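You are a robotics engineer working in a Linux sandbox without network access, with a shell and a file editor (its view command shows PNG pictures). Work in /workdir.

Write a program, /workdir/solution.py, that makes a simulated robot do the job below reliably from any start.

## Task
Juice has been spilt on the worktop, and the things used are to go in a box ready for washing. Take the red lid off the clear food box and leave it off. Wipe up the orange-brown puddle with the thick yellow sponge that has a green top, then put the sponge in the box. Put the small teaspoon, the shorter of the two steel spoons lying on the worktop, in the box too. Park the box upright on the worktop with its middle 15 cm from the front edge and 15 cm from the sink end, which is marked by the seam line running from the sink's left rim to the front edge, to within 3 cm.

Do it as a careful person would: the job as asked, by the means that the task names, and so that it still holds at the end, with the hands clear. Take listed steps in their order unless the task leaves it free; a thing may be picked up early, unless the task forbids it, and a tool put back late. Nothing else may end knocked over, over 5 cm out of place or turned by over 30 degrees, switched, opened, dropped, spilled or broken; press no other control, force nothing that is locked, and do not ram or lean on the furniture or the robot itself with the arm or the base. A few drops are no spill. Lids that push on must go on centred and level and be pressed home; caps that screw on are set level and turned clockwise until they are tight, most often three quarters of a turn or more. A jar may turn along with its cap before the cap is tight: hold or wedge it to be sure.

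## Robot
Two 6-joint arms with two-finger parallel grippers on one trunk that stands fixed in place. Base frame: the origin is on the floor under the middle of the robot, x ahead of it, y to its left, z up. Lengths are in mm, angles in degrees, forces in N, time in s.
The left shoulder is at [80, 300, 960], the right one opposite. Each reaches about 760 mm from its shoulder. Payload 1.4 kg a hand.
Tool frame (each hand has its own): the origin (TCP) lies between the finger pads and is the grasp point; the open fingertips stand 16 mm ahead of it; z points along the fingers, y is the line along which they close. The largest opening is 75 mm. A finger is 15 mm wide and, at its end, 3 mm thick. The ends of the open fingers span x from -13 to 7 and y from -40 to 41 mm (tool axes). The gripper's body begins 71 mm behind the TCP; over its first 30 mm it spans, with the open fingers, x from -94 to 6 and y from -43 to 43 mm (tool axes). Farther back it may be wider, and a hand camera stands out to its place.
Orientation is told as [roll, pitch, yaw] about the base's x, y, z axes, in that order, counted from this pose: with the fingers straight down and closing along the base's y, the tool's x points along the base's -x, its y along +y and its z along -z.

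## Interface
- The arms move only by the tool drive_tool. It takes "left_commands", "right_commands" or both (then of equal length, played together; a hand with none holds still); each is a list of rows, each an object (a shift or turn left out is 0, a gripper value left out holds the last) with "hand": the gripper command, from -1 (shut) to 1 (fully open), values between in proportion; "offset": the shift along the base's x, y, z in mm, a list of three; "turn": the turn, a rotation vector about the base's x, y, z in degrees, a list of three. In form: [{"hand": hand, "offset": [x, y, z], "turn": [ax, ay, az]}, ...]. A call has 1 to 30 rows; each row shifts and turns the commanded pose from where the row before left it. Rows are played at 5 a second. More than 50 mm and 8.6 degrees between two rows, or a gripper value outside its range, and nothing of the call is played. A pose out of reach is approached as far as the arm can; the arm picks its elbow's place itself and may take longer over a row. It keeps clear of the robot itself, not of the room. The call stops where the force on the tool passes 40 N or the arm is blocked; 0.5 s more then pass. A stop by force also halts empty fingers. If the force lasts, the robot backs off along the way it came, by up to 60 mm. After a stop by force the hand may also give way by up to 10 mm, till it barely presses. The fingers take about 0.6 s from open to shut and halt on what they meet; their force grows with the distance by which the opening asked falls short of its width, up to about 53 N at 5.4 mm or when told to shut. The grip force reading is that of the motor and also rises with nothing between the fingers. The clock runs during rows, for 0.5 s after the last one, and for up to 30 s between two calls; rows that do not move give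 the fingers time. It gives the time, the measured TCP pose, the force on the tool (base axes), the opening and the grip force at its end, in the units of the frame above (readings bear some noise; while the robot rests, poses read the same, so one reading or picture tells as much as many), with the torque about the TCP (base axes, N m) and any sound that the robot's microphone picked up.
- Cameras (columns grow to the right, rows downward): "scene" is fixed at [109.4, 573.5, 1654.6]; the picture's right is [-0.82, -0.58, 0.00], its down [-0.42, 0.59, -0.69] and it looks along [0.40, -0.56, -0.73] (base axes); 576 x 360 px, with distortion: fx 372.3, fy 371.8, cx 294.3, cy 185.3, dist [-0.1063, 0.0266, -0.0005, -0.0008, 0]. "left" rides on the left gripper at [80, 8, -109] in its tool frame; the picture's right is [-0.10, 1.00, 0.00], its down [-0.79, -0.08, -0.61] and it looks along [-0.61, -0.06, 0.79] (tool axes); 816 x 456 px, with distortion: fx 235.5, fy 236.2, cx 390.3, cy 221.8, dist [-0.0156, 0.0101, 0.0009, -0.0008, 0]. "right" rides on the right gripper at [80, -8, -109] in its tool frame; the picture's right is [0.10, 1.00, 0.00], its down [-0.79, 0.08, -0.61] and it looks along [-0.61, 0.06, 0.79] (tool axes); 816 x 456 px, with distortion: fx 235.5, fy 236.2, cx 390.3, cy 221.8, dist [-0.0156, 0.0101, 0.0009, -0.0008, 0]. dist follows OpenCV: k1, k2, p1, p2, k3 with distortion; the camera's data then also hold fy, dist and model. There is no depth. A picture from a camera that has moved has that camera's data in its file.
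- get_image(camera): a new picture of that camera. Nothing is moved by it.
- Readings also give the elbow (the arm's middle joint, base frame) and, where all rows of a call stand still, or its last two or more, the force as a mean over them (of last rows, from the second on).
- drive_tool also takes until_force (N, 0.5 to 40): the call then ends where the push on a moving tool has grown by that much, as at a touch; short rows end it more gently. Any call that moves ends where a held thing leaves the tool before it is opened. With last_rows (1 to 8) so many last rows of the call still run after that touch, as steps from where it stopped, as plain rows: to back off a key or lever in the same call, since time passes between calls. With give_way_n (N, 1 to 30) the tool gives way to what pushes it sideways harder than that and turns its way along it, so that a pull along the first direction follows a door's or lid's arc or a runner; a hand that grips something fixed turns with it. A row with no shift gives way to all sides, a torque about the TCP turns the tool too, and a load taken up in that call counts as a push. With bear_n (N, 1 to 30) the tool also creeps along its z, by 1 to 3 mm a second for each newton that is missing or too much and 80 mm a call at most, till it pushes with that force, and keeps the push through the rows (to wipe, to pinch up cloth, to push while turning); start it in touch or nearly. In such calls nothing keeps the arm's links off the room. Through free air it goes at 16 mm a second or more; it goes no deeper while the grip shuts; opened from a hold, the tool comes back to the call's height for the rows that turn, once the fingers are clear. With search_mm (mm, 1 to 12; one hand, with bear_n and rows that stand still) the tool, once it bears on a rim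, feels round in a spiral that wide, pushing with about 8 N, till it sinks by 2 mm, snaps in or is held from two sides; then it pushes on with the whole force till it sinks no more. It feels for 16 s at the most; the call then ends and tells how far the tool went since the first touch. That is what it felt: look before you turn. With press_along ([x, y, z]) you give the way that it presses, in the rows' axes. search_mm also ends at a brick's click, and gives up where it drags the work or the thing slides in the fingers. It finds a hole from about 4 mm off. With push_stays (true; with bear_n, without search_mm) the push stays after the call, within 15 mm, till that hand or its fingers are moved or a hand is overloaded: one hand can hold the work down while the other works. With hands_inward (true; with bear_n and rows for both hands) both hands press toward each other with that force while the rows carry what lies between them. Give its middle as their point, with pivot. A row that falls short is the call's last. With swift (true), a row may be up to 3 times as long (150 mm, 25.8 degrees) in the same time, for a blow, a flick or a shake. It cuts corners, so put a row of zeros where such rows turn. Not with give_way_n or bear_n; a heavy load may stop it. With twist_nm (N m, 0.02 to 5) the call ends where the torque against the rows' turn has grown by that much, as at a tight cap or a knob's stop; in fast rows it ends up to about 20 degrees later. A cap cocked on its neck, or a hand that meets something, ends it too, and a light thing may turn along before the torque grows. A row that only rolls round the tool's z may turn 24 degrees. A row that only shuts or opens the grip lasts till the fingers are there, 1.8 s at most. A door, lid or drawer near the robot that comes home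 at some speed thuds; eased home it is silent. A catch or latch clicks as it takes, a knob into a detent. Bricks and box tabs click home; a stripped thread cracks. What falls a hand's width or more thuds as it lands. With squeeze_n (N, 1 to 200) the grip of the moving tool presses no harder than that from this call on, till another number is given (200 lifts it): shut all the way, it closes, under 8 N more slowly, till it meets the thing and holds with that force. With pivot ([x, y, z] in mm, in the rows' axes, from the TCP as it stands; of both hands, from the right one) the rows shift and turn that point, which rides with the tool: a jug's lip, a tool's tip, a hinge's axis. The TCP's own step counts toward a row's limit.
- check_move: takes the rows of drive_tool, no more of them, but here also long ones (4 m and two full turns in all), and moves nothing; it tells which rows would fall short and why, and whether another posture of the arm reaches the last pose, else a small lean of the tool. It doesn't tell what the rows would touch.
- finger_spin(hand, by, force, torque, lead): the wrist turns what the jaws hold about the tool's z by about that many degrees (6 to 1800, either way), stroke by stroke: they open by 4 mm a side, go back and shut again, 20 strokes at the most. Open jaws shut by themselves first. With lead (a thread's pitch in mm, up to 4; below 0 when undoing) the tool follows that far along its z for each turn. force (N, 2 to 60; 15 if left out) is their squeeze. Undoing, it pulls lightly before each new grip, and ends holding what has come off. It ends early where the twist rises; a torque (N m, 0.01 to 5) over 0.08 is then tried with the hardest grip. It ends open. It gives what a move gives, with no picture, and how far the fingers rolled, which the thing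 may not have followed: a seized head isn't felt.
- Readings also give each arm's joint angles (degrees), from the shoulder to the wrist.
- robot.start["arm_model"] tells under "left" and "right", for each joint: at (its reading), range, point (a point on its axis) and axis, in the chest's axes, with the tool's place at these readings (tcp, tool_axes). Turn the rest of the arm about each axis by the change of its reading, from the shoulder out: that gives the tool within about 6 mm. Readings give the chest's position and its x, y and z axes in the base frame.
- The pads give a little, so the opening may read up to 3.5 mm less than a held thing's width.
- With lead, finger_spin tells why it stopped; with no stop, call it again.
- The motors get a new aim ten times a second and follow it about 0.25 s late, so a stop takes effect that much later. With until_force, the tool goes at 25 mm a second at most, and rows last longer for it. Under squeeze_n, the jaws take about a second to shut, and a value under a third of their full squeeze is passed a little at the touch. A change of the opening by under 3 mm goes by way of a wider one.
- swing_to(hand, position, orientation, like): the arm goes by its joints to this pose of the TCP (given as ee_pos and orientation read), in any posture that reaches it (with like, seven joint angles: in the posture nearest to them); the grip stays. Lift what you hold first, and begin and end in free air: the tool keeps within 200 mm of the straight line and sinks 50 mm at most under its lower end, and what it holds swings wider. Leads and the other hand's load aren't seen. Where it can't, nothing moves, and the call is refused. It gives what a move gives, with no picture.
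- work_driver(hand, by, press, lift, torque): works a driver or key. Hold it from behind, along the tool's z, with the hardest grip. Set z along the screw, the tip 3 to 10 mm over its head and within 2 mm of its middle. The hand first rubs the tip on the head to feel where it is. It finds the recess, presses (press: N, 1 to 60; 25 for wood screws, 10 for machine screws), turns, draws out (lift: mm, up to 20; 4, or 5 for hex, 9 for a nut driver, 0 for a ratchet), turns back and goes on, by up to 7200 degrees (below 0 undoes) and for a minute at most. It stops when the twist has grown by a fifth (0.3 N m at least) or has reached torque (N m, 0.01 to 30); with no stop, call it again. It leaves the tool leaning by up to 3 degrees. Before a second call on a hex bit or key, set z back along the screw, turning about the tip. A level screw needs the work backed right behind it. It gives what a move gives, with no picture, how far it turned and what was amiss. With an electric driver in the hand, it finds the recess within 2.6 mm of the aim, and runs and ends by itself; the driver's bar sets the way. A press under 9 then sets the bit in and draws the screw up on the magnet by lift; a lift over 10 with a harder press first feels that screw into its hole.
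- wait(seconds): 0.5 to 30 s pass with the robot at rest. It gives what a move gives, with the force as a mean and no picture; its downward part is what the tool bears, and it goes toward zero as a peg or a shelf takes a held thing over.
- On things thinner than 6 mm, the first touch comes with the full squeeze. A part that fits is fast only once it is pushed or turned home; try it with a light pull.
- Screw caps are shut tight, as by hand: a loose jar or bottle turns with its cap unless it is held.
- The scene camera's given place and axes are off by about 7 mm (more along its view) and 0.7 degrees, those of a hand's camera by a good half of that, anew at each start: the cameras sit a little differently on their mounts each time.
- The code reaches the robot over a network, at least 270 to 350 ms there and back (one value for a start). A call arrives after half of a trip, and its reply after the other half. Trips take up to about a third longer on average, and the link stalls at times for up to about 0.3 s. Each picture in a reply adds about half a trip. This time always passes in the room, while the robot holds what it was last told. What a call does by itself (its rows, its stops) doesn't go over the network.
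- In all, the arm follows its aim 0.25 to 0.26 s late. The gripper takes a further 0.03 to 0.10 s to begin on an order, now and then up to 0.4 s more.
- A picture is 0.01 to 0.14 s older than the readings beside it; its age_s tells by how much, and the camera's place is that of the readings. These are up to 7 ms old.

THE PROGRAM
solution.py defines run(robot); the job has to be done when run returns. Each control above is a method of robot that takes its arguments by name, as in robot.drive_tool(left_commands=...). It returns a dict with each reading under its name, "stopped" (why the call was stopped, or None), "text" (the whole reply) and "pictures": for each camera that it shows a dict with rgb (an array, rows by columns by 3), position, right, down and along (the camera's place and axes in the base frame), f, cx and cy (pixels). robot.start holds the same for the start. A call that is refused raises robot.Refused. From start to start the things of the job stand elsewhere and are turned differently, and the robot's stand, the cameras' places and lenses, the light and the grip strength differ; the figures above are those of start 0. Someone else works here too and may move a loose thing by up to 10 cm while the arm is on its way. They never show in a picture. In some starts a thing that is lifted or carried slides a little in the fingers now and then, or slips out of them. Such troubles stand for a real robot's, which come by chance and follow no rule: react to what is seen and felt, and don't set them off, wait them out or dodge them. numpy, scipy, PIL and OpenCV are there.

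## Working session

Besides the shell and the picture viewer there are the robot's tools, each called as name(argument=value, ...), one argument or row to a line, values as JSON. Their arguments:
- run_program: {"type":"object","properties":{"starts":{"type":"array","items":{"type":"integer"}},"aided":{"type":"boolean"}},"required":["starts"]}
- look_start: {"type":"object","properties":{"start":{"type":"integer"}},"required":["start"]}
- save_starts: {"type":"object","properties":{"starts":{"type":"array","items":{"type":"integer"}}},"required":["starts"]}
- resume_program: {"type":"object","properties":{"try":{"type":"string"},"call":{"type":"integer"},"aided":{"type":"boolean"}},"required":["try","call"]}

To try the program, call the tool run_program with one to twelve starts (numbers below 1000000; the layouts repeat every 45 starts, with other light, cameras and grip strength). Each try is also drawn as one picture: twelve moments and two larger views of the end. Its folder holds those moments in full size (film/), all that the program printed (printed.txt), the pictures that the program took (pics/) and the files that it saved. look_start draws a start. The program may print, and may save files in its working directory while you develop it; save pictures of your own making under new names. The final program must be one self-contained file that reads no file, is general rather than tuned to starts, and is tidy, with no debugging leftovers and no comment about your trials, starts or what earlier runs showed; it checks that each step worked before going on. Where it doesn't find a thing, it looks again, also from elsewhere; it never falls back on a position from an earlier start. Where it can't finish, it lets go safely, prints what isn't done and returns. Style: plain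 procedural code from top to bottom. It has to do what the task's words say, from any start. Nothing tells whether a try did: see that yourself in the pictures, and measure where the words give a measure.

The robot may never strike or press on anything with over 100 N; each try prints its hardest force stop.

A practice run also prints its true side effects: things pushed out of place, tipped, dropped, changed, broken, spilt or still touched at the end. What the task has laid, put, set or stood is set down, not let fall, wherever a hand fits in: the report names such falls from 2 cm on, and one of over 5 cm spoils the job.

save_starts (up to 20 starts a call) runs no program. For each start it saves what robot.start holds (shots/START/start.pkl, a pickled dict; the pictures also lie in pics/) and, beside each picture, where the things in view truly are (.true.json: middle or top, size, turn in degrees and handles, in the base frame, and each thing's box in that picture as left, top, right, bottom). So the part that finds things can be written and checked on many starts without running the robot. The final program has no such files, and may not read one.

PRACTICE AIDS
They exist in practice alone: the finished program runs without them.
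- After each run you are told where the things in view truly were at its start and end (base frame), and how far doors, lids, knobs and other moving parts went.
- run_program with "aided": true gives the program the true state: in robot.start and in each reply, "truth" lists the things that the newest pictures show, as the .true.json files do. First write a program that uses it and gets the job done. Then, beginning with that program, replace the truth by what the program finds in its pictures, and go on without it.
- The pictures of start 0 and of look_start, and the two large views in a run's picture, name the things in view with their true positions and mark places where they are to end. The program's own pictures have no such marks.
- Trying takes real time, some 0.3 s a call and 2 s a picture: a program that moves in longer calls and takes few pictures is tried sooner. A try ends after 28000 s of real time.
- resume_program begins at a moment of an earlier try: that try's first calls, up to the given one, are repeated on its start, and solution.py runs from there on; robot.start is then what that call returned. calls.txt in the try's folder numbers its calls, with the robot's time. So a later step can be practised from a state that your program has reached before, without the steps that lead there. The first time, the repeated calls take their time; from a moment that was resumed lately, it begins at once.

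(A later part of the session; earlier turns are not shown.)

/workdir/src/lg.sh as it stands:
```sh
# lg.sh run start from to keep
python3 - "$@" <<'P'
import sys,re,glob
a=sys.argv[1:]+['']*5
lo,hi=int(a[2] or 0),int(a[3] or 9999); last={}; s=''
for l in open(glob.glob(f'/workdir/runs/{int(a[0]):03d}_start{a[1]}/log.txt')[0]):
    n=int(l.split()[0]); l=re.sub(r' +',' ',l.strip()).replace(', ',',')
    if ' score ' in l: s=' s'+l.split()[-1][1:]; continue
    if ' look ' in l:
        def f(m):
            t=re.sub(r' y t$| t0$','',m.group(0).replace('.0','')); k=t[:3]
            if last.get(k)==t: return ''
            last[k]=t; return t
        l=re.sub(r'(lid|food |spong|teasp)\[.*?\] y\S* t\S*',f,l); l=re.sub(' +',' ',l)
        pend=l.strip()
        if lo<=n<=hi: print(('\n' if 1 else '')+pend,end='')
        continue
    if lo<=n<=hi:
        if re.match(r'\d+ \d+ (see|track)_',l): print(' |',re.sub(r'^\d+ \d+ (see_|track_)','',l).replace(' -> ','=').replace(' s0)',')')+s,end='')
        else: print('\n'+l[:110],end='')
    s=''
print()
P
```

run_program(
  starts=[26,32,33,34,36,37,38,39,40,42,43,44],
  aided=true,
)

```text
start 26: the program ran to its end; ended at 468 s after 290 calls; force stops 0; side effects: none; picture: runs/065_start26/film.png
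truly, at the start (base frame, mm): food box middle [520.0, 100.0, 930.0], turned 0.0 degrees; sponge middle [683.0, -145.0, 916.0]; teaspoon middle [618.0, 339.0, 907.0], turned -79.0 degrees; worktop top [660.0, 570.0, 900.0], turned -90.0 degrees; scouring pad middle [430.0, 450.0, 905.0]; lid middle [520.0, 100.0, 959.0], turned 0.0 degrees; top kitchen drawer middle [522.0, 135.0, 777.0], slid to 0.0 (shut 0.0, open 475.0); plain spoon middle [656.0, 492.0, 905.0], turned -2.0 degrees
truly, at the end (base frame, mm): food box middle [444.0, 123.0, 930.0], turned 26.0 degrees; sponge middle [358.0, -182.0, 916.0]; teaspoon middle [618.0, 339.0, 907.0], turned -79.0 degrees; worktop top [660.0, 570.0, 900.0], turned -90.0 degrees; scouring pad middle [430.0, 450.0, 905.0]; lid middle [404.0, 598.0, 913.0], turned -5.0 degrees; plain spoon middle [656.0, 492.0, 905.0], turned -2.0 degrees; mug middle [410.0, 734.0, 954.0], turned -90.0 degrees; side plate middle [660.0, 650.0, 910.0], turned -60.0 degrees; bowl middle [741.0, -515.0, 882.0], turned -90.0 degrees; small whisk middle [763.0, -378.0, 845.0], turned 84.0 degrees; patterned fork middle [739.0, -361.0, 833.0], turned 47.0 degrees; slim teaspoon middle [731.0, -324.0, 826.0], turned 1.0 degrees; slim teaspoon middle [732.0, -333.0, 826.0], turned 12.0 degrees; bowl middle [741.0, -515.0, 854.0], turned -90.0 degrees; patterned spoon middle [749.0, -360.0, 833.0], turned 60.0 degrees
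truly, parts that move: top kitchen drawer slides from 0 (shut) to 475 (open) mm: 0 at the start, 0 to 0 on the way, 0 at the end; second kitchen drawer slides from 0 (shut) to 475 (open) mm: 0 at the start, 0 to 0 on the way, 0 at the end
Stopped: the sponge could not be picked up
Not done: wipe up the puddle; put the sponge in the box; put the teaspoon in the box; park the box

start 32: the program ran to its end; ended at 394 s after 238 calls; force stops 0; side effects: none; picture: runs/065_start32/film.png
truly, at the start (base frame, mm): food box middle [520.0, 0.0, 930.0], turned 0.0 degrees; sponge middle [614.0, -211.0, 916.0]; teaspoon middle [419.0, 145.0, 907.0], turned -9.0 degrees; worktop top [660.0, 470.0, 900.0], turned -90.0 degrees; scouring pad middle [430.0, 350.0, 905.0]; mug middle [410.0, 634.0, 954.0], turned -90.0 degrees; lid middle [520.0, 0.0, 959.0], turned 0.0 degrees; plain spoon middle [656.0, 392.0, 905.0], turned -2.0 degrees; top kitchen drawer middle [522.0, 35.0, 777.0], slid to 0.0 (shut 0.0, open 475.0)
truly, at the end (base frame, mm): food box middle [439.0, -174.0, 930.0], turned 10.0 degrees; sponge middle [443.0, -174.0, 920.0]; teaspoon middle [439.0, -174.0, 941.0], turned 10.0 degrees; worktop top [660.0, 470.0, 900.0], turned -90.0 degrees; lid middle [393.0, 489.0, 913.0], turned -1.0 degrees; scouring pad middle [430.0, 350.0, 905.0]; mug middle [410.0, 634.0, 954.0], turned -90.0 degrees; side plate middle [660.0, 550.0, 910.0], turned -60.0 degrees; plain spoon middle [656.0, 392.0, 905.0], turned -2.0 degrees; slim teaspoon middle [731.0, -424.0, 826.0], turned 1.0 degrees
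truly, parts that move: top kitchen drawer slides from 0 (shut) to 475 (open) mm: 0 at the start, 0 to 0 on the way, 0 at the end; second kitchen drawer slides from 0 (shut) to 475 (open) mm: 0 at the start, 0 to 0 on the way, 0 at the end

start 33: the program ran to its end; ended at 418 s after 244 calls; force stops 0; side effects: none; picture: runs/065_start33/film.png
truly, at the start (base frame, mm): food box middle [570.0, 50.0, 930.0], turned 0.0 degrees; sponge middle [616.0, -179.0, 916.0]; teaspoon middle [678.0, 209.0, 907.0], turned -73.0 degrees; worktop top [710.0, 520.0, 900.0], turned -90.0 degrees; scouring pad middle [480.0, 400.0, 905.0]; top kitchen drawer middle [572.0, 85.0, 777.0], slid to 0.0 (shut 0.0, open 475.0); lid middle [570.0, 50.0, 959.0], turned 0.0 degrees; second kitchen drawer middle [572.0, 85.0, 634.0], slid to 0.0 (shut 0.0, open 475.0)
truly, at the end (base frame, mm): food box middle [486.0, -122.0, 930.0], turned 11.0 degrees; sponge middle [485.0, -121.0, 920.0]; teaspoon middle [487.0, -123.0, 942.0], turned 10.0 degrees; worktop top [710.0, 520.0, 900.0], turned -90.0 degrees; scouring pad middle [480.0, 400.0, 905.0]; lid middle [460.0, 551.0, 913.0], turned -4.0 degrees; mug middle [460.0, 684.0, 954.0], turned -90.0 degrees; plain spoon middle [706.0, 442.0, 905.0], turned -2.0 degrees; side plate middle [710.0, 600.0, 910.0], turned -60.0 degrees
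truly, parts that move: top kitchen drawer slides from 0 (shut) to 475 (open) mm: 0 at the start, 0 to 0 on the way, 0 at the end; second kitchen drawer slides from 0 (shut) to 475 (open) mm: 0 at the start, 0 to 0 on the way, 0 at the end; third kitchen drawer slides from 0 (shut) to 475 (open) mm: 0 at the start, 0 to 0 on the way, 0 at the end

start 34: the program ran to its end; ended at 523 s after 344 calls; force stops 0; side effects: none; picture: runs/065_start34/film.png
truly, at the start (base frame, mm): food box middle [520.0, 50.0, 930.0], turned 0.0 degrees; sponge middle [653.0, -193.0, 916.0]; teaspoon middle [641.0, 272.0, 907.0], turned -41.0 degrees; worktop top [660.0, 520.0, 900.0], turned -90.0 degrees; scouring pad middle [430.0, 400.0, 905.0]; lid middle [520.0, 50.0, 959.0], turned 0.0 degrees; top kitchen drawer middle [522.0, 85.0, 777.0], slid to 0.0 (shut 0.0, open 475.0); mug middle [410.0, 684.0, 954.0], turned -90.0 degrees; plain spoon middle [656.0, 442.0, 905.0], turned -2.0 degrees
truly, at the end (base frame, mm): food box middle [441.0, -122.0, 930.0], turned 10.0 degrees; sponge middle [433.0, -124.0, 920.0]; teaspoon middle [443.0, -119.0, 941.0], turned 11.0 degrees; worktop top [660.0, 520.0, 900.0], turned -90.0 degrees; scouring pad middle [431.0, 400.0, 905.0]; lid middle [423.0, 561.0, 913.0], turned -5.0 degrees; mug middle [410.0, 684.0, 954.0], turned -90.0 degrees; plain spoon middle [656.0, 442.0, 905.0], turned -2.0 degrees; side plate middle [660.0, 600.0, 910.0], turned -60.0 degrees; patterned fork middle [739.0, -411.0, 833.0], turned 47.0 degrees; small whisk middle [763.0, -428.0, 845.0], turned 84.0 degrees; bowl middle [741.0, -565.0, 882.0], turned -90.0 degrees; slim teaspoon middle [731.0, -374.0, 826.0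], turned 1.0 degrees; slim teaspoon middle [732.0, -383.0, 826.0], turned 12.0 degrees
truly, parts that move: top kitchen drawer slides from 0 (shut) to 475 (open) mm: 0 at the start, 0 to 0 on the way, 0 at the end; second kitchen drawer slides from 0 (shut) to 475 (open) mm: 0 at the start, 0 to 0 on the way, 0 at the end

start 36: the program ran to its end; ended at 495 s after 330 calls; force stops 0; side effects: none; picture: runs/065_start36/film.png
truly, at the start (base frame, mm): food box middle [520.0, 100.0, 930.0], turned 0.0 degrees; sponge middle [663.0, -156.0, 916.0]; teaspoon middle [554.0, 250.0, 907.0], turned 89.0 degrees; worktop top [660.0, 570.0, 900.0], turned -90.0 degrees; scouring pad middle [430.0, 450.0, 905.0]; lid middle [520.0, 100.0, 959.0], turned 0.0 degrees; top kitchen drawer middle [522.0, 135.0, 777.0], slid to 0.0 (shut 0.0, open 475.0); plain spoon middle [656.0, 492.0, 905.0], turned -2.0 degrees
truly, at the end (base frame, mm): food box middle [438.0, -74.0, 930.0], turned 11.0 degrees; sponge middle [429.0, -75.0, 920.0]; teaspoon middle [442.0, -66.0, 941.0], turned 170.0 degrees; worktop top [660.0, 570.0, 900.0], turned -90.0 degrees; scouring pad middle [430.0, 450.0, 905.0]; lid middle [394.0, 589.0, 913.0], turned -4.0 degrees; plain spoon middle [656.0, 492.0, 905.0], turned -2.0 degrees; mug middle [410.0, 734.0, 954.0], turned -90.0 degrees; side plate middle [660.0, 650.0, 910.0], turned -60.0 degrees; bowl middle [741.0, -515.0, 882.0], turned -90.0 degrees; top kitchen drawer middle [522.0, 135.0, 777.0], slid to 0.0 (shut 0.0, open 475.0); small whisk middle [763.0, -378.0, 845.0], turned 84.0 degrees; patterned fork middle [739.0, -361.0, 833.0], turned 47.0 degrees; bowl middle [741.0, -515.0, 854.0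], turned -90.0 degrees; slim teaspoon middle [731.0, -324.0, 826.0], turned 1.0 degrees; slim teaspoon middle [732.0, -333.0, 826.0], turned 12.0 degrees
truly, parts that move: top kitchen drawer slides from 0 (shut) to 475 (open) mm: 0 at the start, 0 to 0 on the way, 0 at the end; second kitchen drawer slides from 0 (shut) to 475 (open) mm: 0 at the start, 0 to 0 on the way, 0 at the end

start 37: the program ran to its end; ended at 440 s after 261 calls; force stops 0; side effects: none; picture: runs/065_start37/film.png
truly, at the start (base frame, mm): food box middle [620.0, 0.0, 930.0], turned 0.0 degrees; sponge middle [645.0, -163.0, 916.0]; teaspoon middle [757.0, 166.0, 907.0], turned 24.0 degrees; worktop top [760.0, 470.0, 900.0], turned -90.0 degrees; scouring pad middle [530.0, 350.0, 905.0]; mug middle [510.0, 634.0, 954.0], turned -90.0 degrees; top kitchen drawer middle [622.0, 35.0, 777.0], slid to 0.0 (shut 0.0, open 475.0); lid middle [620.0, 0.0, 959.0], turned 0.0 degrees
truly, at the end (base frame, mm): food box middle [541.0, -170.0, 930.0], turned 10.0 degrees; sponge middle [544.0, -169.0, 920.0]; teaspoon middle [540.0, -174.0, 942.0], turned 14.0 degrees; worktop top [760.0, 470.0, 900.0], turned -90.0 degrees; lid middle [468.0, 484.0, 913.0], turned -3.0 degrees; scouring pad middle [530.0, 350.0, 905.0]; mug middle [510.0, 634.0, 954.0], turned -90.0 degrees; side plate middle [760.0, 550.0, 910.0], turned -60.0 degrees; plain spoon middle [756.0, 392.0, 905.0], turned -2.0 degrees
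truly, parts that move: top kitchen drawer slides from 0 (shut) to 475 (open) mm: 0 at the start, 0 to 0 on the way, 0 at the end; second kitchen drawer slides from 0 (shut) to 475 (open) mm: 0 at the start, 0 to 0 on the way, 0 at the end; spray bottle trigger turns from 0 (shut) to 20 (open) degrees: -0 at the start, -0 to -0 on the way, -0 at the end; third kitchen drawer slides from 0 (shut) to 475 (open) mm: 0 at the start, 0 to 0 on the way, 0 at the end

start 38: the program ran to its end; ended at 400 s after 262 calls; force stops 0; side effects: none; picture: runs/065_start38/film.png
truly, at the start (base frame, mm): food box middle [520.0, 50.0, 930.0], turned 0.0 degrees; sponge middle [667.0, -207.0, 917.0]; teaspoon middle [630.0, 172.0, 907.0], turned -15.0 degrees; worktop top [660.0, 520.0, 900.0], turned -90.0 degrees; scouring pad middle [430.0, 400.0, 905.0]; lid middle [520.0, 50.0, 959.0], turned 0.0 degrees; top kitchen drawer middle [522.0, 85.0, 777.0], slid to 0.0 (shut 0.0, open 475.0); mug middle [410.0, 684.0, 954.0], turned -90.0 degrees; plain spoon middle [656.0, 442.0, 905.0], turned -2.0 degrees
truly, at the end (base frame, mm): food box middle [443.0, 57.0, 930.0], turned 20.0 degrees; sponge middle [445.0, 57.0, 920.0]; teaspoon middle [668.0, 120.0, 907.0], turned -20.0 degrees; worktop top [660.0, 520.0, 900.0], turned -90.0 degrees; scouring pad middle [430.0, 400.0, 905.0]; lid middle [415.0, 553.0, 913.0], turned 2.0 degrees; mug middle [410.0, 684.0, 954.0], turned -90.0 degrees; plain spoon middle [656.0, 442.0, 905.0], turned -2.0 degrees; side plate middle [660.0, 600.0, 910.0], turned -60.0 degrees; patterned fork middle [739.0, -411.0, 833.0], turned 47.0 degrees; slim teaspoon middle [731.0, -374.0, 826.0], turned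 1.0 degrees; small whisk middle [763.0, -428.0, 845.0], turned 84.0 degrees; slim teaspoon middle [732.0, -383.0, 826.0], turned 12.0 degrees
truly, parts that move: top kitchen drawer slides from 0 (shut) to 475 (open) mm: 0 at the start, 0 to 0 on the way, 0 at the end; second kitchen drawer slides from 0 (shut) to 475 (open) mm: 0 at the start, 0 to 0 on the way, 0 at the end; right pan cupboard door turns from 0 (shut) to 108 (open) degrees: 0 at the start, 0 to 0 on the way, 0 at the end; spray bottle trigger turns from 0 (shut) to 20 (open) degrees: -0 at the start, -0 to -0 on the way, -0 at the end
Stopped: the teaspoon was not found
Not done: put the teaspoon in the box; park the box

start 39: the program ran to its end; ended at 464 s after 301 calls; force stops 0; side effects: none; picture: runs/065_start39/film.png
truly, at the start (base frame, mm): food box middle [570.0, 100.0, 930.0], turned 0.0 degrees; sponge middle [616.0, -86.0, 916.0]; teaspoon middle [495.0, 242.0, 907.0], turned -130.0 degrees; worktop top [710.0, 570.0, 900.0], turned -90.0 degrees; scouring pad middle [480.0, 450.0, 905.0]; top kitchen drawer middle [572.0, 135.0, 777.0], slid to 0.0 (shut 0.0, open 475.0); lid middle [570.0, 100.0, 959.0], turned 0.0 degrees; second kitchen drawer middle [572.0, 135.0, 634.0], slid to 0.0 (shut 0.0, open 475.0)
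truly, at the end (base frame, mm): food box middle [488.0, -68.0, 930.0], turned 10.0 degrees; sponge middle [491.0, -69.0, 920.0]; teaspoon middle [487.0, -71.0, 942.0], turned -163.0 degrees; worktop top [710.0, 570.0, 900.0], turned -90.0 degrees; scouring pad middle [480.0, 450.0, 905.0]; lid middle [467.0, 601.0, 913.0], turned -3.0 degrees; mug middle [460.0, 734.0, 954.0], turned -90.0 degrees; plain spoon middle [706.0, 492.0, 905.0], turned -2.0 degrees; side plate middle [710.0, 650.0, 910.0], turned -60.0 degrees; top kitchen drawer middle [572.0, 135.0, 777.0], slid to 0.0 (shut 0.0, open 475.0)
truly, parts that move: top kitchen drawer slides from 0 (shut) to 475 (open) mm: 0 at the start, 0 to 0 on the way, 0 at the end; second kitchen drawer slides from 0 (shut) to 475 (open) mm: 0 at the start, 0 to 0 on the way, 0 at the end; right pan cupboard door turns from 0 (shut) to 108 (open) degrees: 0 at the start, 0 to 0 on the way, 0 at the end; third kitchen drawer slides from 0 (shut) to 475 (open) mm: 0 at the start, 0 to 0 on the way, 0 at the end

start 40: the program ran to its end; ended at 389 s after 229 calls; force stops 0; side effects: none; picture: runs/065_start40/film.png
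truly, at the start (base frame, mm): food box middle [570.0, 50.0, 930.0], turned 0.0 degrees; sponge middle [629.0, -165.0, 916.0]; teaspoon middle [547.0, 246.0, 907.0], turned 105.0 degrees; worktop top [710.0, 520.0, 900.0], turned -90.0 degrees; scouring pad middle [480.0, 400.0, 905.0]; top kitchen drawer middle [572.0, 85.0, 777.0], slid to 0.0 (shut 0.0, open 475.0); lid middle [570.0, 50.0, 959.0], turned 0.0 degrees; second kitchen drawer middle [572.0, 85.0, 634.0], slid to 0.0 (shut 0.0, open 475.0)
truly, at the end (base frame, mm): food box middle [490.0, -118.0, 930.0], turned 11.0 degrees; sponge middle [487.0, -119.0, 920.0]; teaspoon middle [495.0, -111.0, 942.0], turned 170.0 degrees; worktop top [710.0, 520.0, 900.0], turned -90.0 degrees; scouring pad middle [480.0, 400.0, 905.0]; lid middle [447.0, 546.0, 913.0], turned -3.0 degrees; mug middle [460.0, 684.0, 954.0], turned -90.0 degrees; plain spoon middle [706.0, 442.0, 905.0], turned -2.0 degrees; side plate middle [710.0, 600.0, 910.0], turned -60.0 degrees
truly, parts that move: top kitchen drawer slides from 0 (shut) to 475 (open) mm: 0 at the start, 0 to 0 on the way, 0 at the end; second kitchen drawer slides from 0 (shut) to 475 (open) mm: 0 at the start, 0 to 0 on the way, 0 at the end; right pan cupboard door turns from 0 (shut) to 108 (open) degrees: 0 at the start, 0 to 0 on the way, 0 at the end

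start 42: the program ran to its end; ended at 398 s after 226 calls; force stops 0; side effects: none; picture: runs/065_start42/film.png
truly, at the start (base frame, mm): food box middle [520.0, 100.0, 930.0], turned 0.0 degrees; sponge middle [665.0, -162.0, 916.0]; teaspoon middle [636.0, 278.0, 907.0], turned 141.0 degrees; worktop top [660.0, 570.0, 900.0], turned -90.0 degrees; scouring pad middle [430.0, 450.0, 905.0]; lid middle [520.0, 100.0, 959.0], turned 0.0 degrees; top kitchen drawer middle [522.0, 135.0, 777.0], slid to 0.0 (shut 0.0, open 475.0); plain spoon middle [656.0, 492.0, 905.0], turned -2.0 degrees
truly, at the end (base frame, mm): food box middle [439.0, -71.0, 930.0], turned 10.0 degrees; sponge middle [444.0, -72.0, 920.0]; teaspoon middle [443.0, -63.0, 942.0], turned 171.0 degrees; worktop top [660.0, 570.0, 900.0], turned -90.0 degrees; scouring pad middle [430.0, 450.0, 905.0]; lid middle [381.0, 589.0, 913.0], turned -2.0 degrees; plain spoon middle [656.0, 492.0, 905.0], turned -2.0 degrees; mug middle [410.0, 734.0, 954.0], turned -90.0 degrees; side plate middle [660.0, 650.0, 910.0], turned -60.0 degrees; bowl middle [741.0, -515.0, 882.0], turned -90.0 degrees; small whisk middle [763.0, -378.0, 845.0], turned 84.0 degrees; top kitchen drawer middle [522.0, 135.0, 777.0], slid to 0.0 (shut 0.0, open 475.0); patterned fork middle [739.0, -361.0, 833.0], turned 47.0 degrees; bowl middle [741.0, -515.0, 854.0], turned -90.0 degrees; slim teaspoon middle [731.0, -324.0, 826.0], turned 1.0 degrees; slim teaspoon middle [732.0, -333.0, 826.0], turned 12.0 degrees
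truly, parts that move: top kitchen drawer slides from 0 (shut) to 475 (open) mm: 0 at the start, 0 to 0 on the way, 0 at the end; second kitchen drawer slides from 0 (shut) to 475 (open) mm: 0 at the start, 0 to 0 on the way, 0 at the end; right pan cupboard door turns from 0 (shut) to 108 (open) degrees: 0 at the start, 0 to 0 on the way, 0 at the end; spray bottle trigger turns from 0 (shut) to 20 (open) degrees: -0 at the start, -0 to -0 on the way, -0 at the end

start 43: the program ran to its end; ended at 429 s after 279 calls; force stops 0; side effects: none; picture: runs/065_start43/film.png
truly, at the start (base frame, mm): food box middle [520.0, 50.0, 930.0], turned 0.0 degrees; sponge middle [624.0, -202.0, 916.0]; teaspoon middle [452.0, 156.0, 907.0], turned -31.0 degrees; worktop top [660.0, 520.0, 900.0], turned -90.0 degrees; scouring pad middle [430.0, 400.0, 905.0]; lid middle [520.0, 50.0, 959.0], turned 0.0 degrees; top kitchen drawer middle [522.0, 85.0, 777.0], slid to 0.0 (shut 0.0, open 475.0); mug middle [410.0, 684.0, 954.0], turned -90.0 degrees; plain spoon middle [656.0, 442.0, 905.0], turned -2.0 degrees
truly, at the end (base frame, mm): food box middle [437.0, -116.0, 930.0], turned 10.0 degrees; sponge middle [443.0, -116.0, 920.0]; teaspoon middle [435.0, -119.0, 941.0], turned 9.0 degrees; worktop top [660.0, 520.0, 900.0], turned -90.0 degrees; scouring pad middle [430.0, 400.0, 905.0]; lid middle [401.0, 542.0, 913.0], turned -5.0 degrees; mug middle [410.0, 684.0, 954.0], turned -90.0 degrees; plain spoon middle [656.0, 442.0, 905.0], turned -2.0 degrees; side plate middle [660.0, 600.0, 910.0], turned -60.0 degrees; patterned fork middle [739.0, -411.0, 833.0], turned 47.0 degrees; small whisk middle [763.0, -428.0, 845.0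], turned 84.0 degrees; slim teaspoon middle [731.0, -374.0, 826.0], turned 1.0 degrees; slim teaspoon middle [732.0, -383.0, 826.0], turned 12.0 degrees; bowl middle [741.0, -565.0, 882.0], turned -90.0 degrees
truly, parts that move: top kitchen drawer slides from 0 (shut) to 475 (open) mm: 0 at the start, 0 to 0 on the way, 0 at the end; second kitchen drawer slides from 0 (shut) to 475 (open) mm: 0 at the start, 0 to 0 on the way, 0 at the end; spray bottle trigger turns from 0 (shut) to 20 (open) degrees: -0 at the start, -0 to -0 on the way, -0 at the end

start 44: the program ran to its end; ended at 378 s after 228 calls; force stops 0; side effects: none; picture: runs/065_start44/film.png
truly, at the start (base frame, mm): food box middle [570.0, 50.0, 930.0], turned 0.0 degrees; sponge middle [640.0, -194.0, 916.0]; teaspoon middle [607.0, 198.0, 907.0], turned 28.0 degrees; worktop top [710.0, 520.0, 900.0], turned -90.0 degrees; scouring pad middle [480.0, 400.0, 905.0]; top kitchen drawer middle [572.0, 85.0, 777.0], slid to 0.0 (shut 0.0, open 475.0); lid middle [570.0, 50.0, 959.0], turned 0.0 degrees; second kitchen drawer middle [572.0, 85.0, 634.0], slid to 0.0 (shut 0.0, open 475.0)
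truly, at the end (base frame, mm): food box middle [446.0, 65.0, 930.0], turned 20.0 degrees; sponge middle [477.0, -103.0, 932.0]; teaspoon middle [607.0, 198.0, 907.0], turned 28.0 degrees; worktop top [710.0, 520.0, 900.0], turned -90.0 degrees; scouring pad middle [480.0, 400.0, 905.0]; lid middle [449.0, 547.0, 913.0], turned -4.0 degrees; mug middle [460.0, 684.0, 954.0], turned -90.0 degrees; plain spoon middle [706.0, 442.0, 905.0], turned -2.0 degrees; side plate middle [710.0, 600.0, 910.0], turned -60.0 degrees
truly, parts that move: top kitchen drawer slides from 0 (shut) to 475 (open) mm: 0 at the start, 0 to 0 on the way, 0 at the end; second kitchen drawer slides from 0 (shut) to 475 (open) mm: 0 at the start, 0 to 0 on the way, 0 at the end; right pan cupboard door turns from 0 (shut) to 108 (open) degrees: 0 at the start, 0 to 0 on the way, 0 at the end
Stopped: some juice is left
Not done: wipe up the puddle; put the sponge in the box; put the teaspoon in the box; park the box
```

```bash
cd /workdir/src; python3 sm.py 65 420; sh lg.sh 65 44 100 400 | cut -c1-260 | head -90
```

```text
26 461s dragx8 | 20:sw10 32:sw10 44:sw10 58:sw3 98:sw10 110:sw10 141:sw10 153:sw10 167:sw10
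32 391s  | 112:s-lid.97 140:sw3 145:R LEFT 174:R LEFT 178:R LEFT 191:s-spoon
33 414s dragx1 | 35:sw5 95:sw3 102:sw3 142:R LEFT 169:R LEFT 203:sw3
34 519s dragx2 | 6:s-room_for_lid.36 22:sw10 36:sw10 54:sw10 65:sw9 77:sw10 85:sw3 121:sw10 154:sw10 160:sw5 175:sw10 269:R LEFT 273:R LEFT 291:sw3 291:t-spoon.17 295:s-spoon
36 491s  | 20:sw10 32:sw10 44:sw10 64:sw10 76:sw10 87:sw10 117:sw5 122:sw3 151:sw10 163:sw10 174:sw10 189:sw10 199:s-lid.00 207:sw3 231:R LEFT 238:sw3 254:sw3 256:s-box.16 258:s-box.15 268:R LEFT 272:R LEFT 292:sw3
37 436s dragx2 | 108:s-lid.00 180:R LEFT 181:R LEFT 185:R LEFT 203:sw3 208:sw3
38 395s dragx2 | 39:sw10 72:sw3 107:sw10 112:sw3 179:sw3 213:R LEFT 217:R LEFT 236:t-spoon.20 240:s-spoon 242:s-spoon.26 244:t-box.08 244:s-spoon 246:s-spoon0.65 248:s-spoon.20 250:s-spoon0.40 252:s-spoon.15 254:s-spoon 258:sw3 258:s-spoon 260:s-spoon
39 460s  | 25:sw10 36:sw10 58:sw10 69:sw10 129:sw10 140:sw10 151:sw10 166:sw10 224:s-box.14 226:s-box.16 228:s-box.13 238:R LEFT 242:R LEFT 254:s-spoon
40 385s  | 136:R LEFT 157:sw3 167:R LEFT 169:R LEFT 171:R LEFT
42 394s  | 131:R LEFT 160:R LEFT 164:R LEFT 198:sw3
43 425s  | 11:sw3 38:sw10 53:sw10 114:sw10 126:sw10 143:sw10 210:R LEFT 211:R LEFT 227:s-spoon.17 245:sw3 258:sw3
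44 373s dragx1 wipex7 | 26:sw10 149:sw3 157:R LEFT

100 162 grip left 0 -> 15.9 f60.2 at [397,63,1011]
101 162 look left [397,63,1011] lid[452,86,1004] y-30 t8
101 162 fit_box -> [0.16,([449,83,977] y-31 s0)]
101 162 fit_box -> [0.32,([496,65,928] y-33 s0)]
105 172 grip left 0 -> 16.4 f6.9 at [426,500,964]
106 173 grip left 26 -> 26.5 f0.3 at [425,500,961]
107 176 lay_lid_aside -> True
111 183 look left [409,508,1043] lid[449,547,913] y-4 t3 | lid=([452,545,917] y-3 s1) s.91
111 183 > put_box(left,([444,65,930] y21 s0),20)
113 187 look left [446,80,1047] | box=([493,62,933] y-35) s.58
113 187 > slide_box(left,([493,62,933] y-35 s0),([444,65,930] y21 s0))
115 191 look left [489,115,1043] | box=([493,63,932] y-36) s.55
118 194 look left [512,101,991] | box=([494,61,932] y-35) s.46
121 202 grip left 0 -> 7.3 f19.4 at [515,93,961]
124 208 grip left 30 -> 30.2 f0.0 at [431,102,960]
128 213 look left [422,76,1034] food [446,65,930] y20 | box=([444,69,934] y21) s.58
128 213 put_box -> ([444,69,934] y21 s0)
129 218 > wipe_puddle([[499,-91,900],arr(2721,3)])
129 218 > take_sponge([659,-121,900])
130 220 grip right 75 -> 74.9 f0.0 at [400,-374,1085]
132 222 look right [507,-167,1079] | sponge=([639,-190,930] y82) s.95
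132 222 > drag(right,([639,-190,930] y82 s0),track_sponge,[-24.58,-11.34,13],75,[-62,-12,0],-30.00)
134 226 look right [597,-221,1022] | sponge=([636,-190,933] y82) s.00
137 230 look right [633,-216,979] | sponge=([636,-186,930] y84) s.00
141 239 grip right 75 -> 74.6 f0.0 at [576,-218,986]
144 244 look right [500,-216,1060] spong[594,-208,917] | sponge=([592,-208,927] y53) s.94
149 250 swinging 3
149 250 look right [571,-236,997] | sponge=([598,-212,927] y51) s.94
152 254 look right [592,-221,970] | sponge=([595,-207,924] y52) s.92
155 260 grip right 28 -> 28.6 f9.6 at [594,-203,937]
156 261 take_sponge -> ([0,0,10] y180 s42)
157 262 !! ['right'] stopped in row 1 (right hand): the held thing left the tool; the commanded pose is now th
158 262 look right [598,-205,980] spong[596,-201,959] | juice=[arr(2482,3)]
158 262 > wipe(arr(2482,3))
173 291 look right [487,-113,1030] spong[482,-114,1008] | juice=[arr(408,3)]
173 291 > wipe(arr(408,3))
183 308 look right [490,-117,1038] spong[485,-117,1017] | juice=[arr(47,3)]
183 308 > wipe(arr(47,3))
191 320 look right [492,-114,1038] spong[488,-116,1015] | juice=[arr(24,3)]
191 320 > wipe(arr(24,3))
199 332 look right [490,-116,1037] spong[486,-118,1015] | juice=[arr(24,3)]
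199 332 > wipe(arr(24,3))
207 344 look right [488,-114,1035] spong[485,-116,1012] | juice=[arr(17,3)]
207 344 > wipe(arr(17,3))
215 356 look right [489,-112,1038] spong[485,-114,1016] | juice=[arr(8,3)]
215 356 > wipe(arr(8,3))
223 368 look right [489,-114,1038] spong[485,-116,1016] | juice=[arr(10,3)]
223 368 > let_go()
225 373 grip right 68.1 -> 68.1 f0.0 at [491,-112,950]
```

```bash
cd /workdir/src; python3 sh.py 65 44 158,173,183,191,207,223 2 0.9; grep -E "^(15[5-9]|16[0-9]|17[0-9]|18[0-3]) " ../runs/065_start44/joints.txt | sed -E 's/ read \[[^]]*\]//' | cut -c1-170
```

```text
6
155 right rows 2 aim [  4.1  39.   68.3  39.3  29.5 -43.9] q [  4.1  39.1  68.4  39.1  30.3 -43.3] p [594, -203, 937] F [0, -1, 1]
156 right rows 3 aim [  4.1  40.2  55.6  51.1  29.9 -43.6] q [  4.   38.7  59.1  47.4  29.9 -43.4] p [598, -205, 982] F [-3, 0, 0]
157 right rows 2 aim [  4.1  43.3  40.8  61.6  29.9 -43.6] q [  4.   39.1  58.7  47.8  30.  -43.5] p [598, -205, 980] F [4, 0, 1]
159 right rows 1 aim [  4.   41.5  48.4  56.1  30.  -43.5] q [  4.   39.7  50.3  54.3  29.9 -43.3] p [598, -205, 1015] F [-9, 0, -3]
160 right rows 7 aim [22.7 29.7 68.4 37.4 -8.8  5.4] q [22.3 30.7 68.4 37.9 -8.   5.5] p [564, -113, 1002] F [8, 2, 2]
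161 right rows 1 aim [22.7 29.5 76.7 29.4 -8.8  4.8] q [22.2 30.2 77.1 29.7 -7.9  5. ] p [563, -115, 968] F [6, 4, 2]
162 right rows 7 aim [22.7 32.9 83.9 23.5 -8.6  4.9] q [22.6 30.4 83.2 21.2 -8.1  5.1] p [567, -110, 944] F [-6, -3, 5]
163 right rows 10 aim [ 26.8   7.4 117.4  15.  -11.3   8.5] q [ 26.4   6.8 115.7   8.5 -11.7   9.2] p [467, -127, 952] F [7, 1, 4]
164 right rows 4 aim [ 30.4   8.9 115.5  16.5 -13.7  11.1] q [ 29.7   8.1 113.7  10.2 -14.8  11.1] p [463, -110, 953] F [4, 0, 4]
165 right rows 10 aim [25.1 34.2 81.9 24.6 -9.7  6.8] q [25.8 31.7 80.9 25.2 -9.3  7.7] p [552, -85, 940] F [-9, -4, 6]
166 right rows 3 aim [ 28.1  35.7  79.4  25.9 -12.2   9.5] q [ 27.9  33.2  78.2  26.9 -12.7   9.3] p [551, -73, 940] F [-2, -1, 6]
167 right rows 9 aim [ 33.8  10.7 113.2  17.  -16.   13.7] q [ 33.1  10.3 111.5  11.5 -16.7  13.7] p [458, -86, 948] F [6, 2, 4]
168 right rows 4 aim [ 37.   12.8 110.6  18.9 -18.1  16.2] q [ 36.3  12.2 109.   14.  -20.   15.9] p [451, -69, 947] F [6, 0, 4]
169 right rows 10 aim [ 30.4  37.5  76.4  27.5 -13.2  10.8] q [ 31.1  34.2  76.6  28.2 -13.3  11.4] p [540, -45, 940] F [-10, -4, 5]
170 right rows 6 aim [ 31.6  31.6  72.2  32.7 -14.9  12. ] q [ 31.5  32.8  72.4  33.1 -14.6  12. ] p [539, -46, 970] F [-3, -3, -3]
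171 right rows 2 aim [ 31.6  35.2  55.2  48.3 -14.9  12. ] q [ 31.6  33.9  56.9  47.3 -14.6  12.2] p [537, -46, 1031] F [-7, -4, -3]
172 right rows 3 aim [24.1 24.7 64.4 59.  -1.4 -3.2] q [24.5 26.  63.6 59.5 -1.8 -2.4] p [487, -113, 1030] F [9, 5, 4]
174 right rows 3 aim [20.8 23.1 78.6 32.9 -7.3  5.5] q [20.7 23.8 78.3 33.6 -6.7  5. ] p [547, -133, 1007] F [-1, 0, -2]
175 right rows 2 aim [21.1 24.6 86.1 25.1 -7.3  5.5] q [21.  23.8 86.  26.  -7.1  5.4] p [545, -131, 973] F [2, 0, 3]
176 right rows 6 aim [21.1 27.2 92.9 19.3 -6.4  4.9] q [21.1 24.7 92.  17.3 -6.5  5.2] p [549, -127, 945] F [-9, -4, 4]
177 right rows 8 aim [ 23.9   7.2 118.1  13.4  -9.    7.5] q [ 23.1   6.5 116.5   7.8  -8.9   7.4] p [473, -146, 950] F [6, 1, 3]
178 right rows 2 aim [ 24.6   7.4 117.8  13.5  -9.5   8. ] q [ 24.    6.7 116.1   8.2 -10.    8.1] p [472, -141, 951] F [9, 0, 3]
179 right rows 7 aim [21.3 27.4 92.6 19.5 -6.8  5.3] q [21.9 24.  92.4 19.  -6.2  5.7] p [539, -122, 944] F [-10, -2, 6]
180 right rows 6 aim [22.6 22.  86.1 26.2 -8.3  6.6] q [22.4 22.7 87.1 25.5 -8.1  6.4] p [539, -123, 976] F [0, -2, -2]
181 right rows 2 aim [22.5 22.1 74.3 38.  -8.3  6.6] q [22.6 22.5 75.1 37.2 -8.3  6.5] p [539, -121, 1031] F [0, -1, -2]
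182 right rows 3 aim [24.1 24.7 65.4 57.2 -0.6 -2.4] q [23.5 24.  65.4 57.2 -0.6 -2.1] p [490, -117, 1038] F [0, -1, 0]
```

View /workdir/v/a.png

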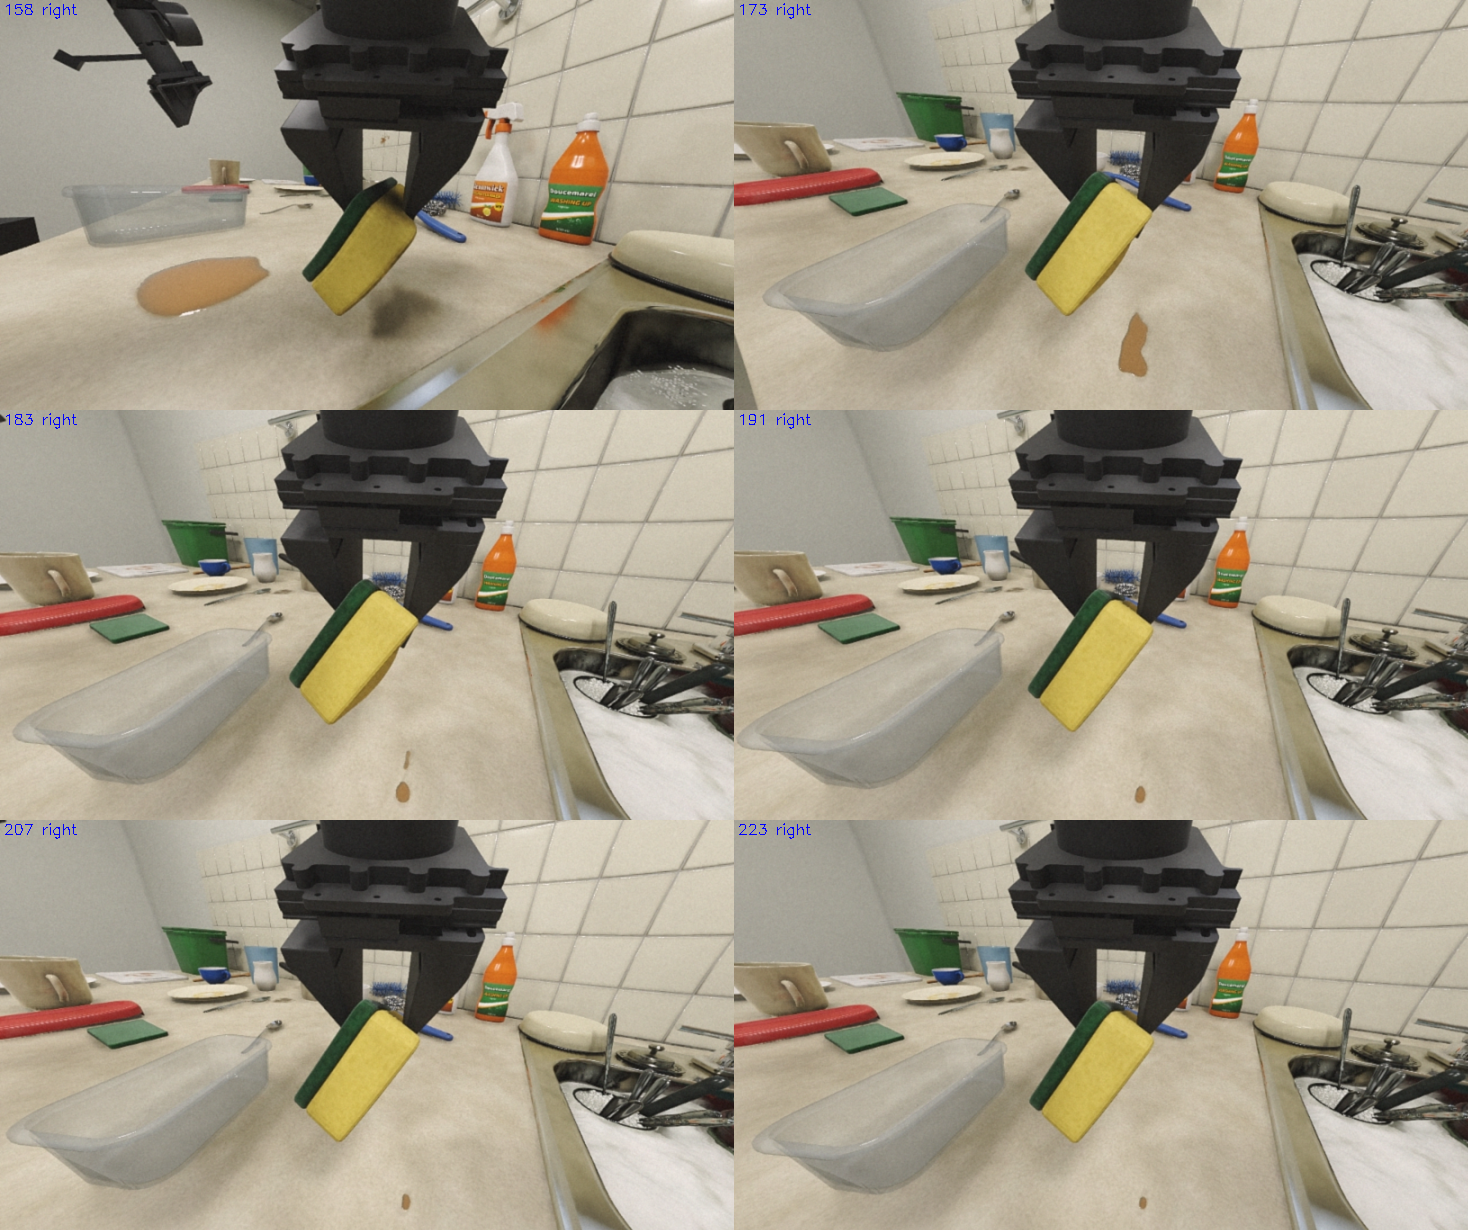

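```bash
cd /workdir/src; python3 sh.py 65 44 144,149,152,158 2 1.2 200 100 620 400; sh lg.sh 65 26 185 400 | cut -c1-200 | head -70
```

```text
4

187 267 grip left 0 -> 7.6 f18.8 at [514,151,959]
190 273 grip left 30 -> 30.1 f0.0 at [426,156,963]
194 278 look left [436,123,1030] food [444,123,930] y26 | box=([442,125,933] y26) s.62
194 278 put_box -> ([442,125,933] y26 s0)
195 283 > wipe_puddle([[445,-34,900],arr(2757,3)])
195 283 > take_sponge([605,-64,900])
196 284 grip right 75 -> 75.0 f0.1 at [402,-373,1092]
198 287 look right [500,-106,1066] | sponge=([669,-139,937] y98 s3) s.96
198 287 > drag(right,([669,-139,937] y98 s0),track_sponge,[-25.81,-11.91,13],75,[-67,-18,0],-30.00)
200 293 look right [636,-173,1029] | sponge=([680,-142,943] y101) s.98
203 296 look right [688,-168,983] | sponge=([681,-142,942] y101) s.97
207 305 grip right 75 -> 74.9 f0.0 at [623,-179,997]
210 310 look right [525,-176,1058] spong[627,-158,916] | sponge=([614,-156,939] y-85 s7) s.90
210 310 > drag(right,([614,-156,939] y95 s0),track_sponge,[-25.61,-11.82,13],75,[-62,-16,0],-30.00)
212 316 look right [578,-191,1030] | sponge=([624,-156,945] y88) s.00
214 318 look right [624,-182,991] | sponge=([624,-152,942] y89) s.98
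218 327 grip right 75 -> 75.0 f0.1 at [565,-187,1000]
221 333 look right [503,-185,1047] spong[602,-158,916] | sponge=([591,-159,937] y-83 s7) s.91
221 333 > drag(right,([591,-159,937] y97 s0),track_sponge,[-25.73,-11.87,13],75,[-62,-17,0],-30.00)
223 339 look right [556,-194,1030] | sponge=([599,-156,944] y91) s.00
226 342 look right [601,-182,991] | sponge=([599,-152,942] y91) s.98
230 351 grip right 75 -> 75.0 f0.1 at [542,-184,999]
233 357 look right [479,-187,1046] spong[572,-153,916] | sponge=([569,-150,929] y105) s.90
233 357 > drag(right,([569,-150,929] y105 s0),track_sponge,[-25.99,-12.00,13],75,[-62,-18,0],-30.00)
235 362 look right [537,-183,1024] | sponge=([570,-150,943] y106) s.00
238 365 look right [580,-174,991] | sponge=([569,-148,941] y106) s.99
242 374 grip right 75 -> 74.8 f0.0 at [517,-181,996]
245 380 look right [478,-176,1037] spong[526,-156,916] | sponge=([523,-154,930] y-78) s.96
245 380 > drag(right,([523,-154,930] y102 s0),track_sponge,[-25.90,-11.95,13],75,[-62,-20,0],-30.00)
247 385 look right [489,-189,1021] | sponge=([523,-154,944] y103) s.00
249 387 look right [531,-179,989] | sponge=([523,-151,941] y103) s.97
253 396 grip right 75 -> 74.3 f0.1 at [470,-188,1001]
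256 402 look right [452,-176,1031] spong[493,-156,916] | sponge=([489,-153,928] y100) s.91
256 402 > drag(right,([489,-153,928] y100 s0),track_sponge,[-25.70,-11.86,13],75,[-61,-21,0],-30.00)
258 406 look right [456,-189,1023] | sponge=([490,-154,944] y100) s.98
261 409 look right [496,-180,990] | sponge=([490,-151,941] y101) s.98
265 418 grip right 75 -> 75.0 f0.1 at [438,-187,1005]
268 424 look right [420,-176,1031] spong[466,-150,916] | sponge=([462,-146,928] y-70) s.97
268 424 > drag(right,([462,-146,928] y110 s0),track_sponge,[-26.00,-12.00,13],75,[-61,-23,0],-30.00)
270 429 look right [434,-181,1020] | sponge=([462,-147,943] y110) s.98
273 432 look right [473,-168,989] | sponge=([463,-145,941] y111) s.99
277 441 grip right 75 -> 75.0 f0.2 at [411,-180,998]
280 447 look right [391,-172,1031] spong[419,-158,916] | sponge=([416,-153,928] y107) s.95
280 447 > drag(right,([416,-153,928] y107 s0),track_sponge,[-25.91,-11.96,13],75,[-60,-25,0],-30.00)
282 452 look right [387,-189,1023] | sponge=([416,-155,944] y107) s.00
284 454 look right [424,-179,990] | sponge=([416,-153,941] y108) s.99
287 461 > let_go()
```

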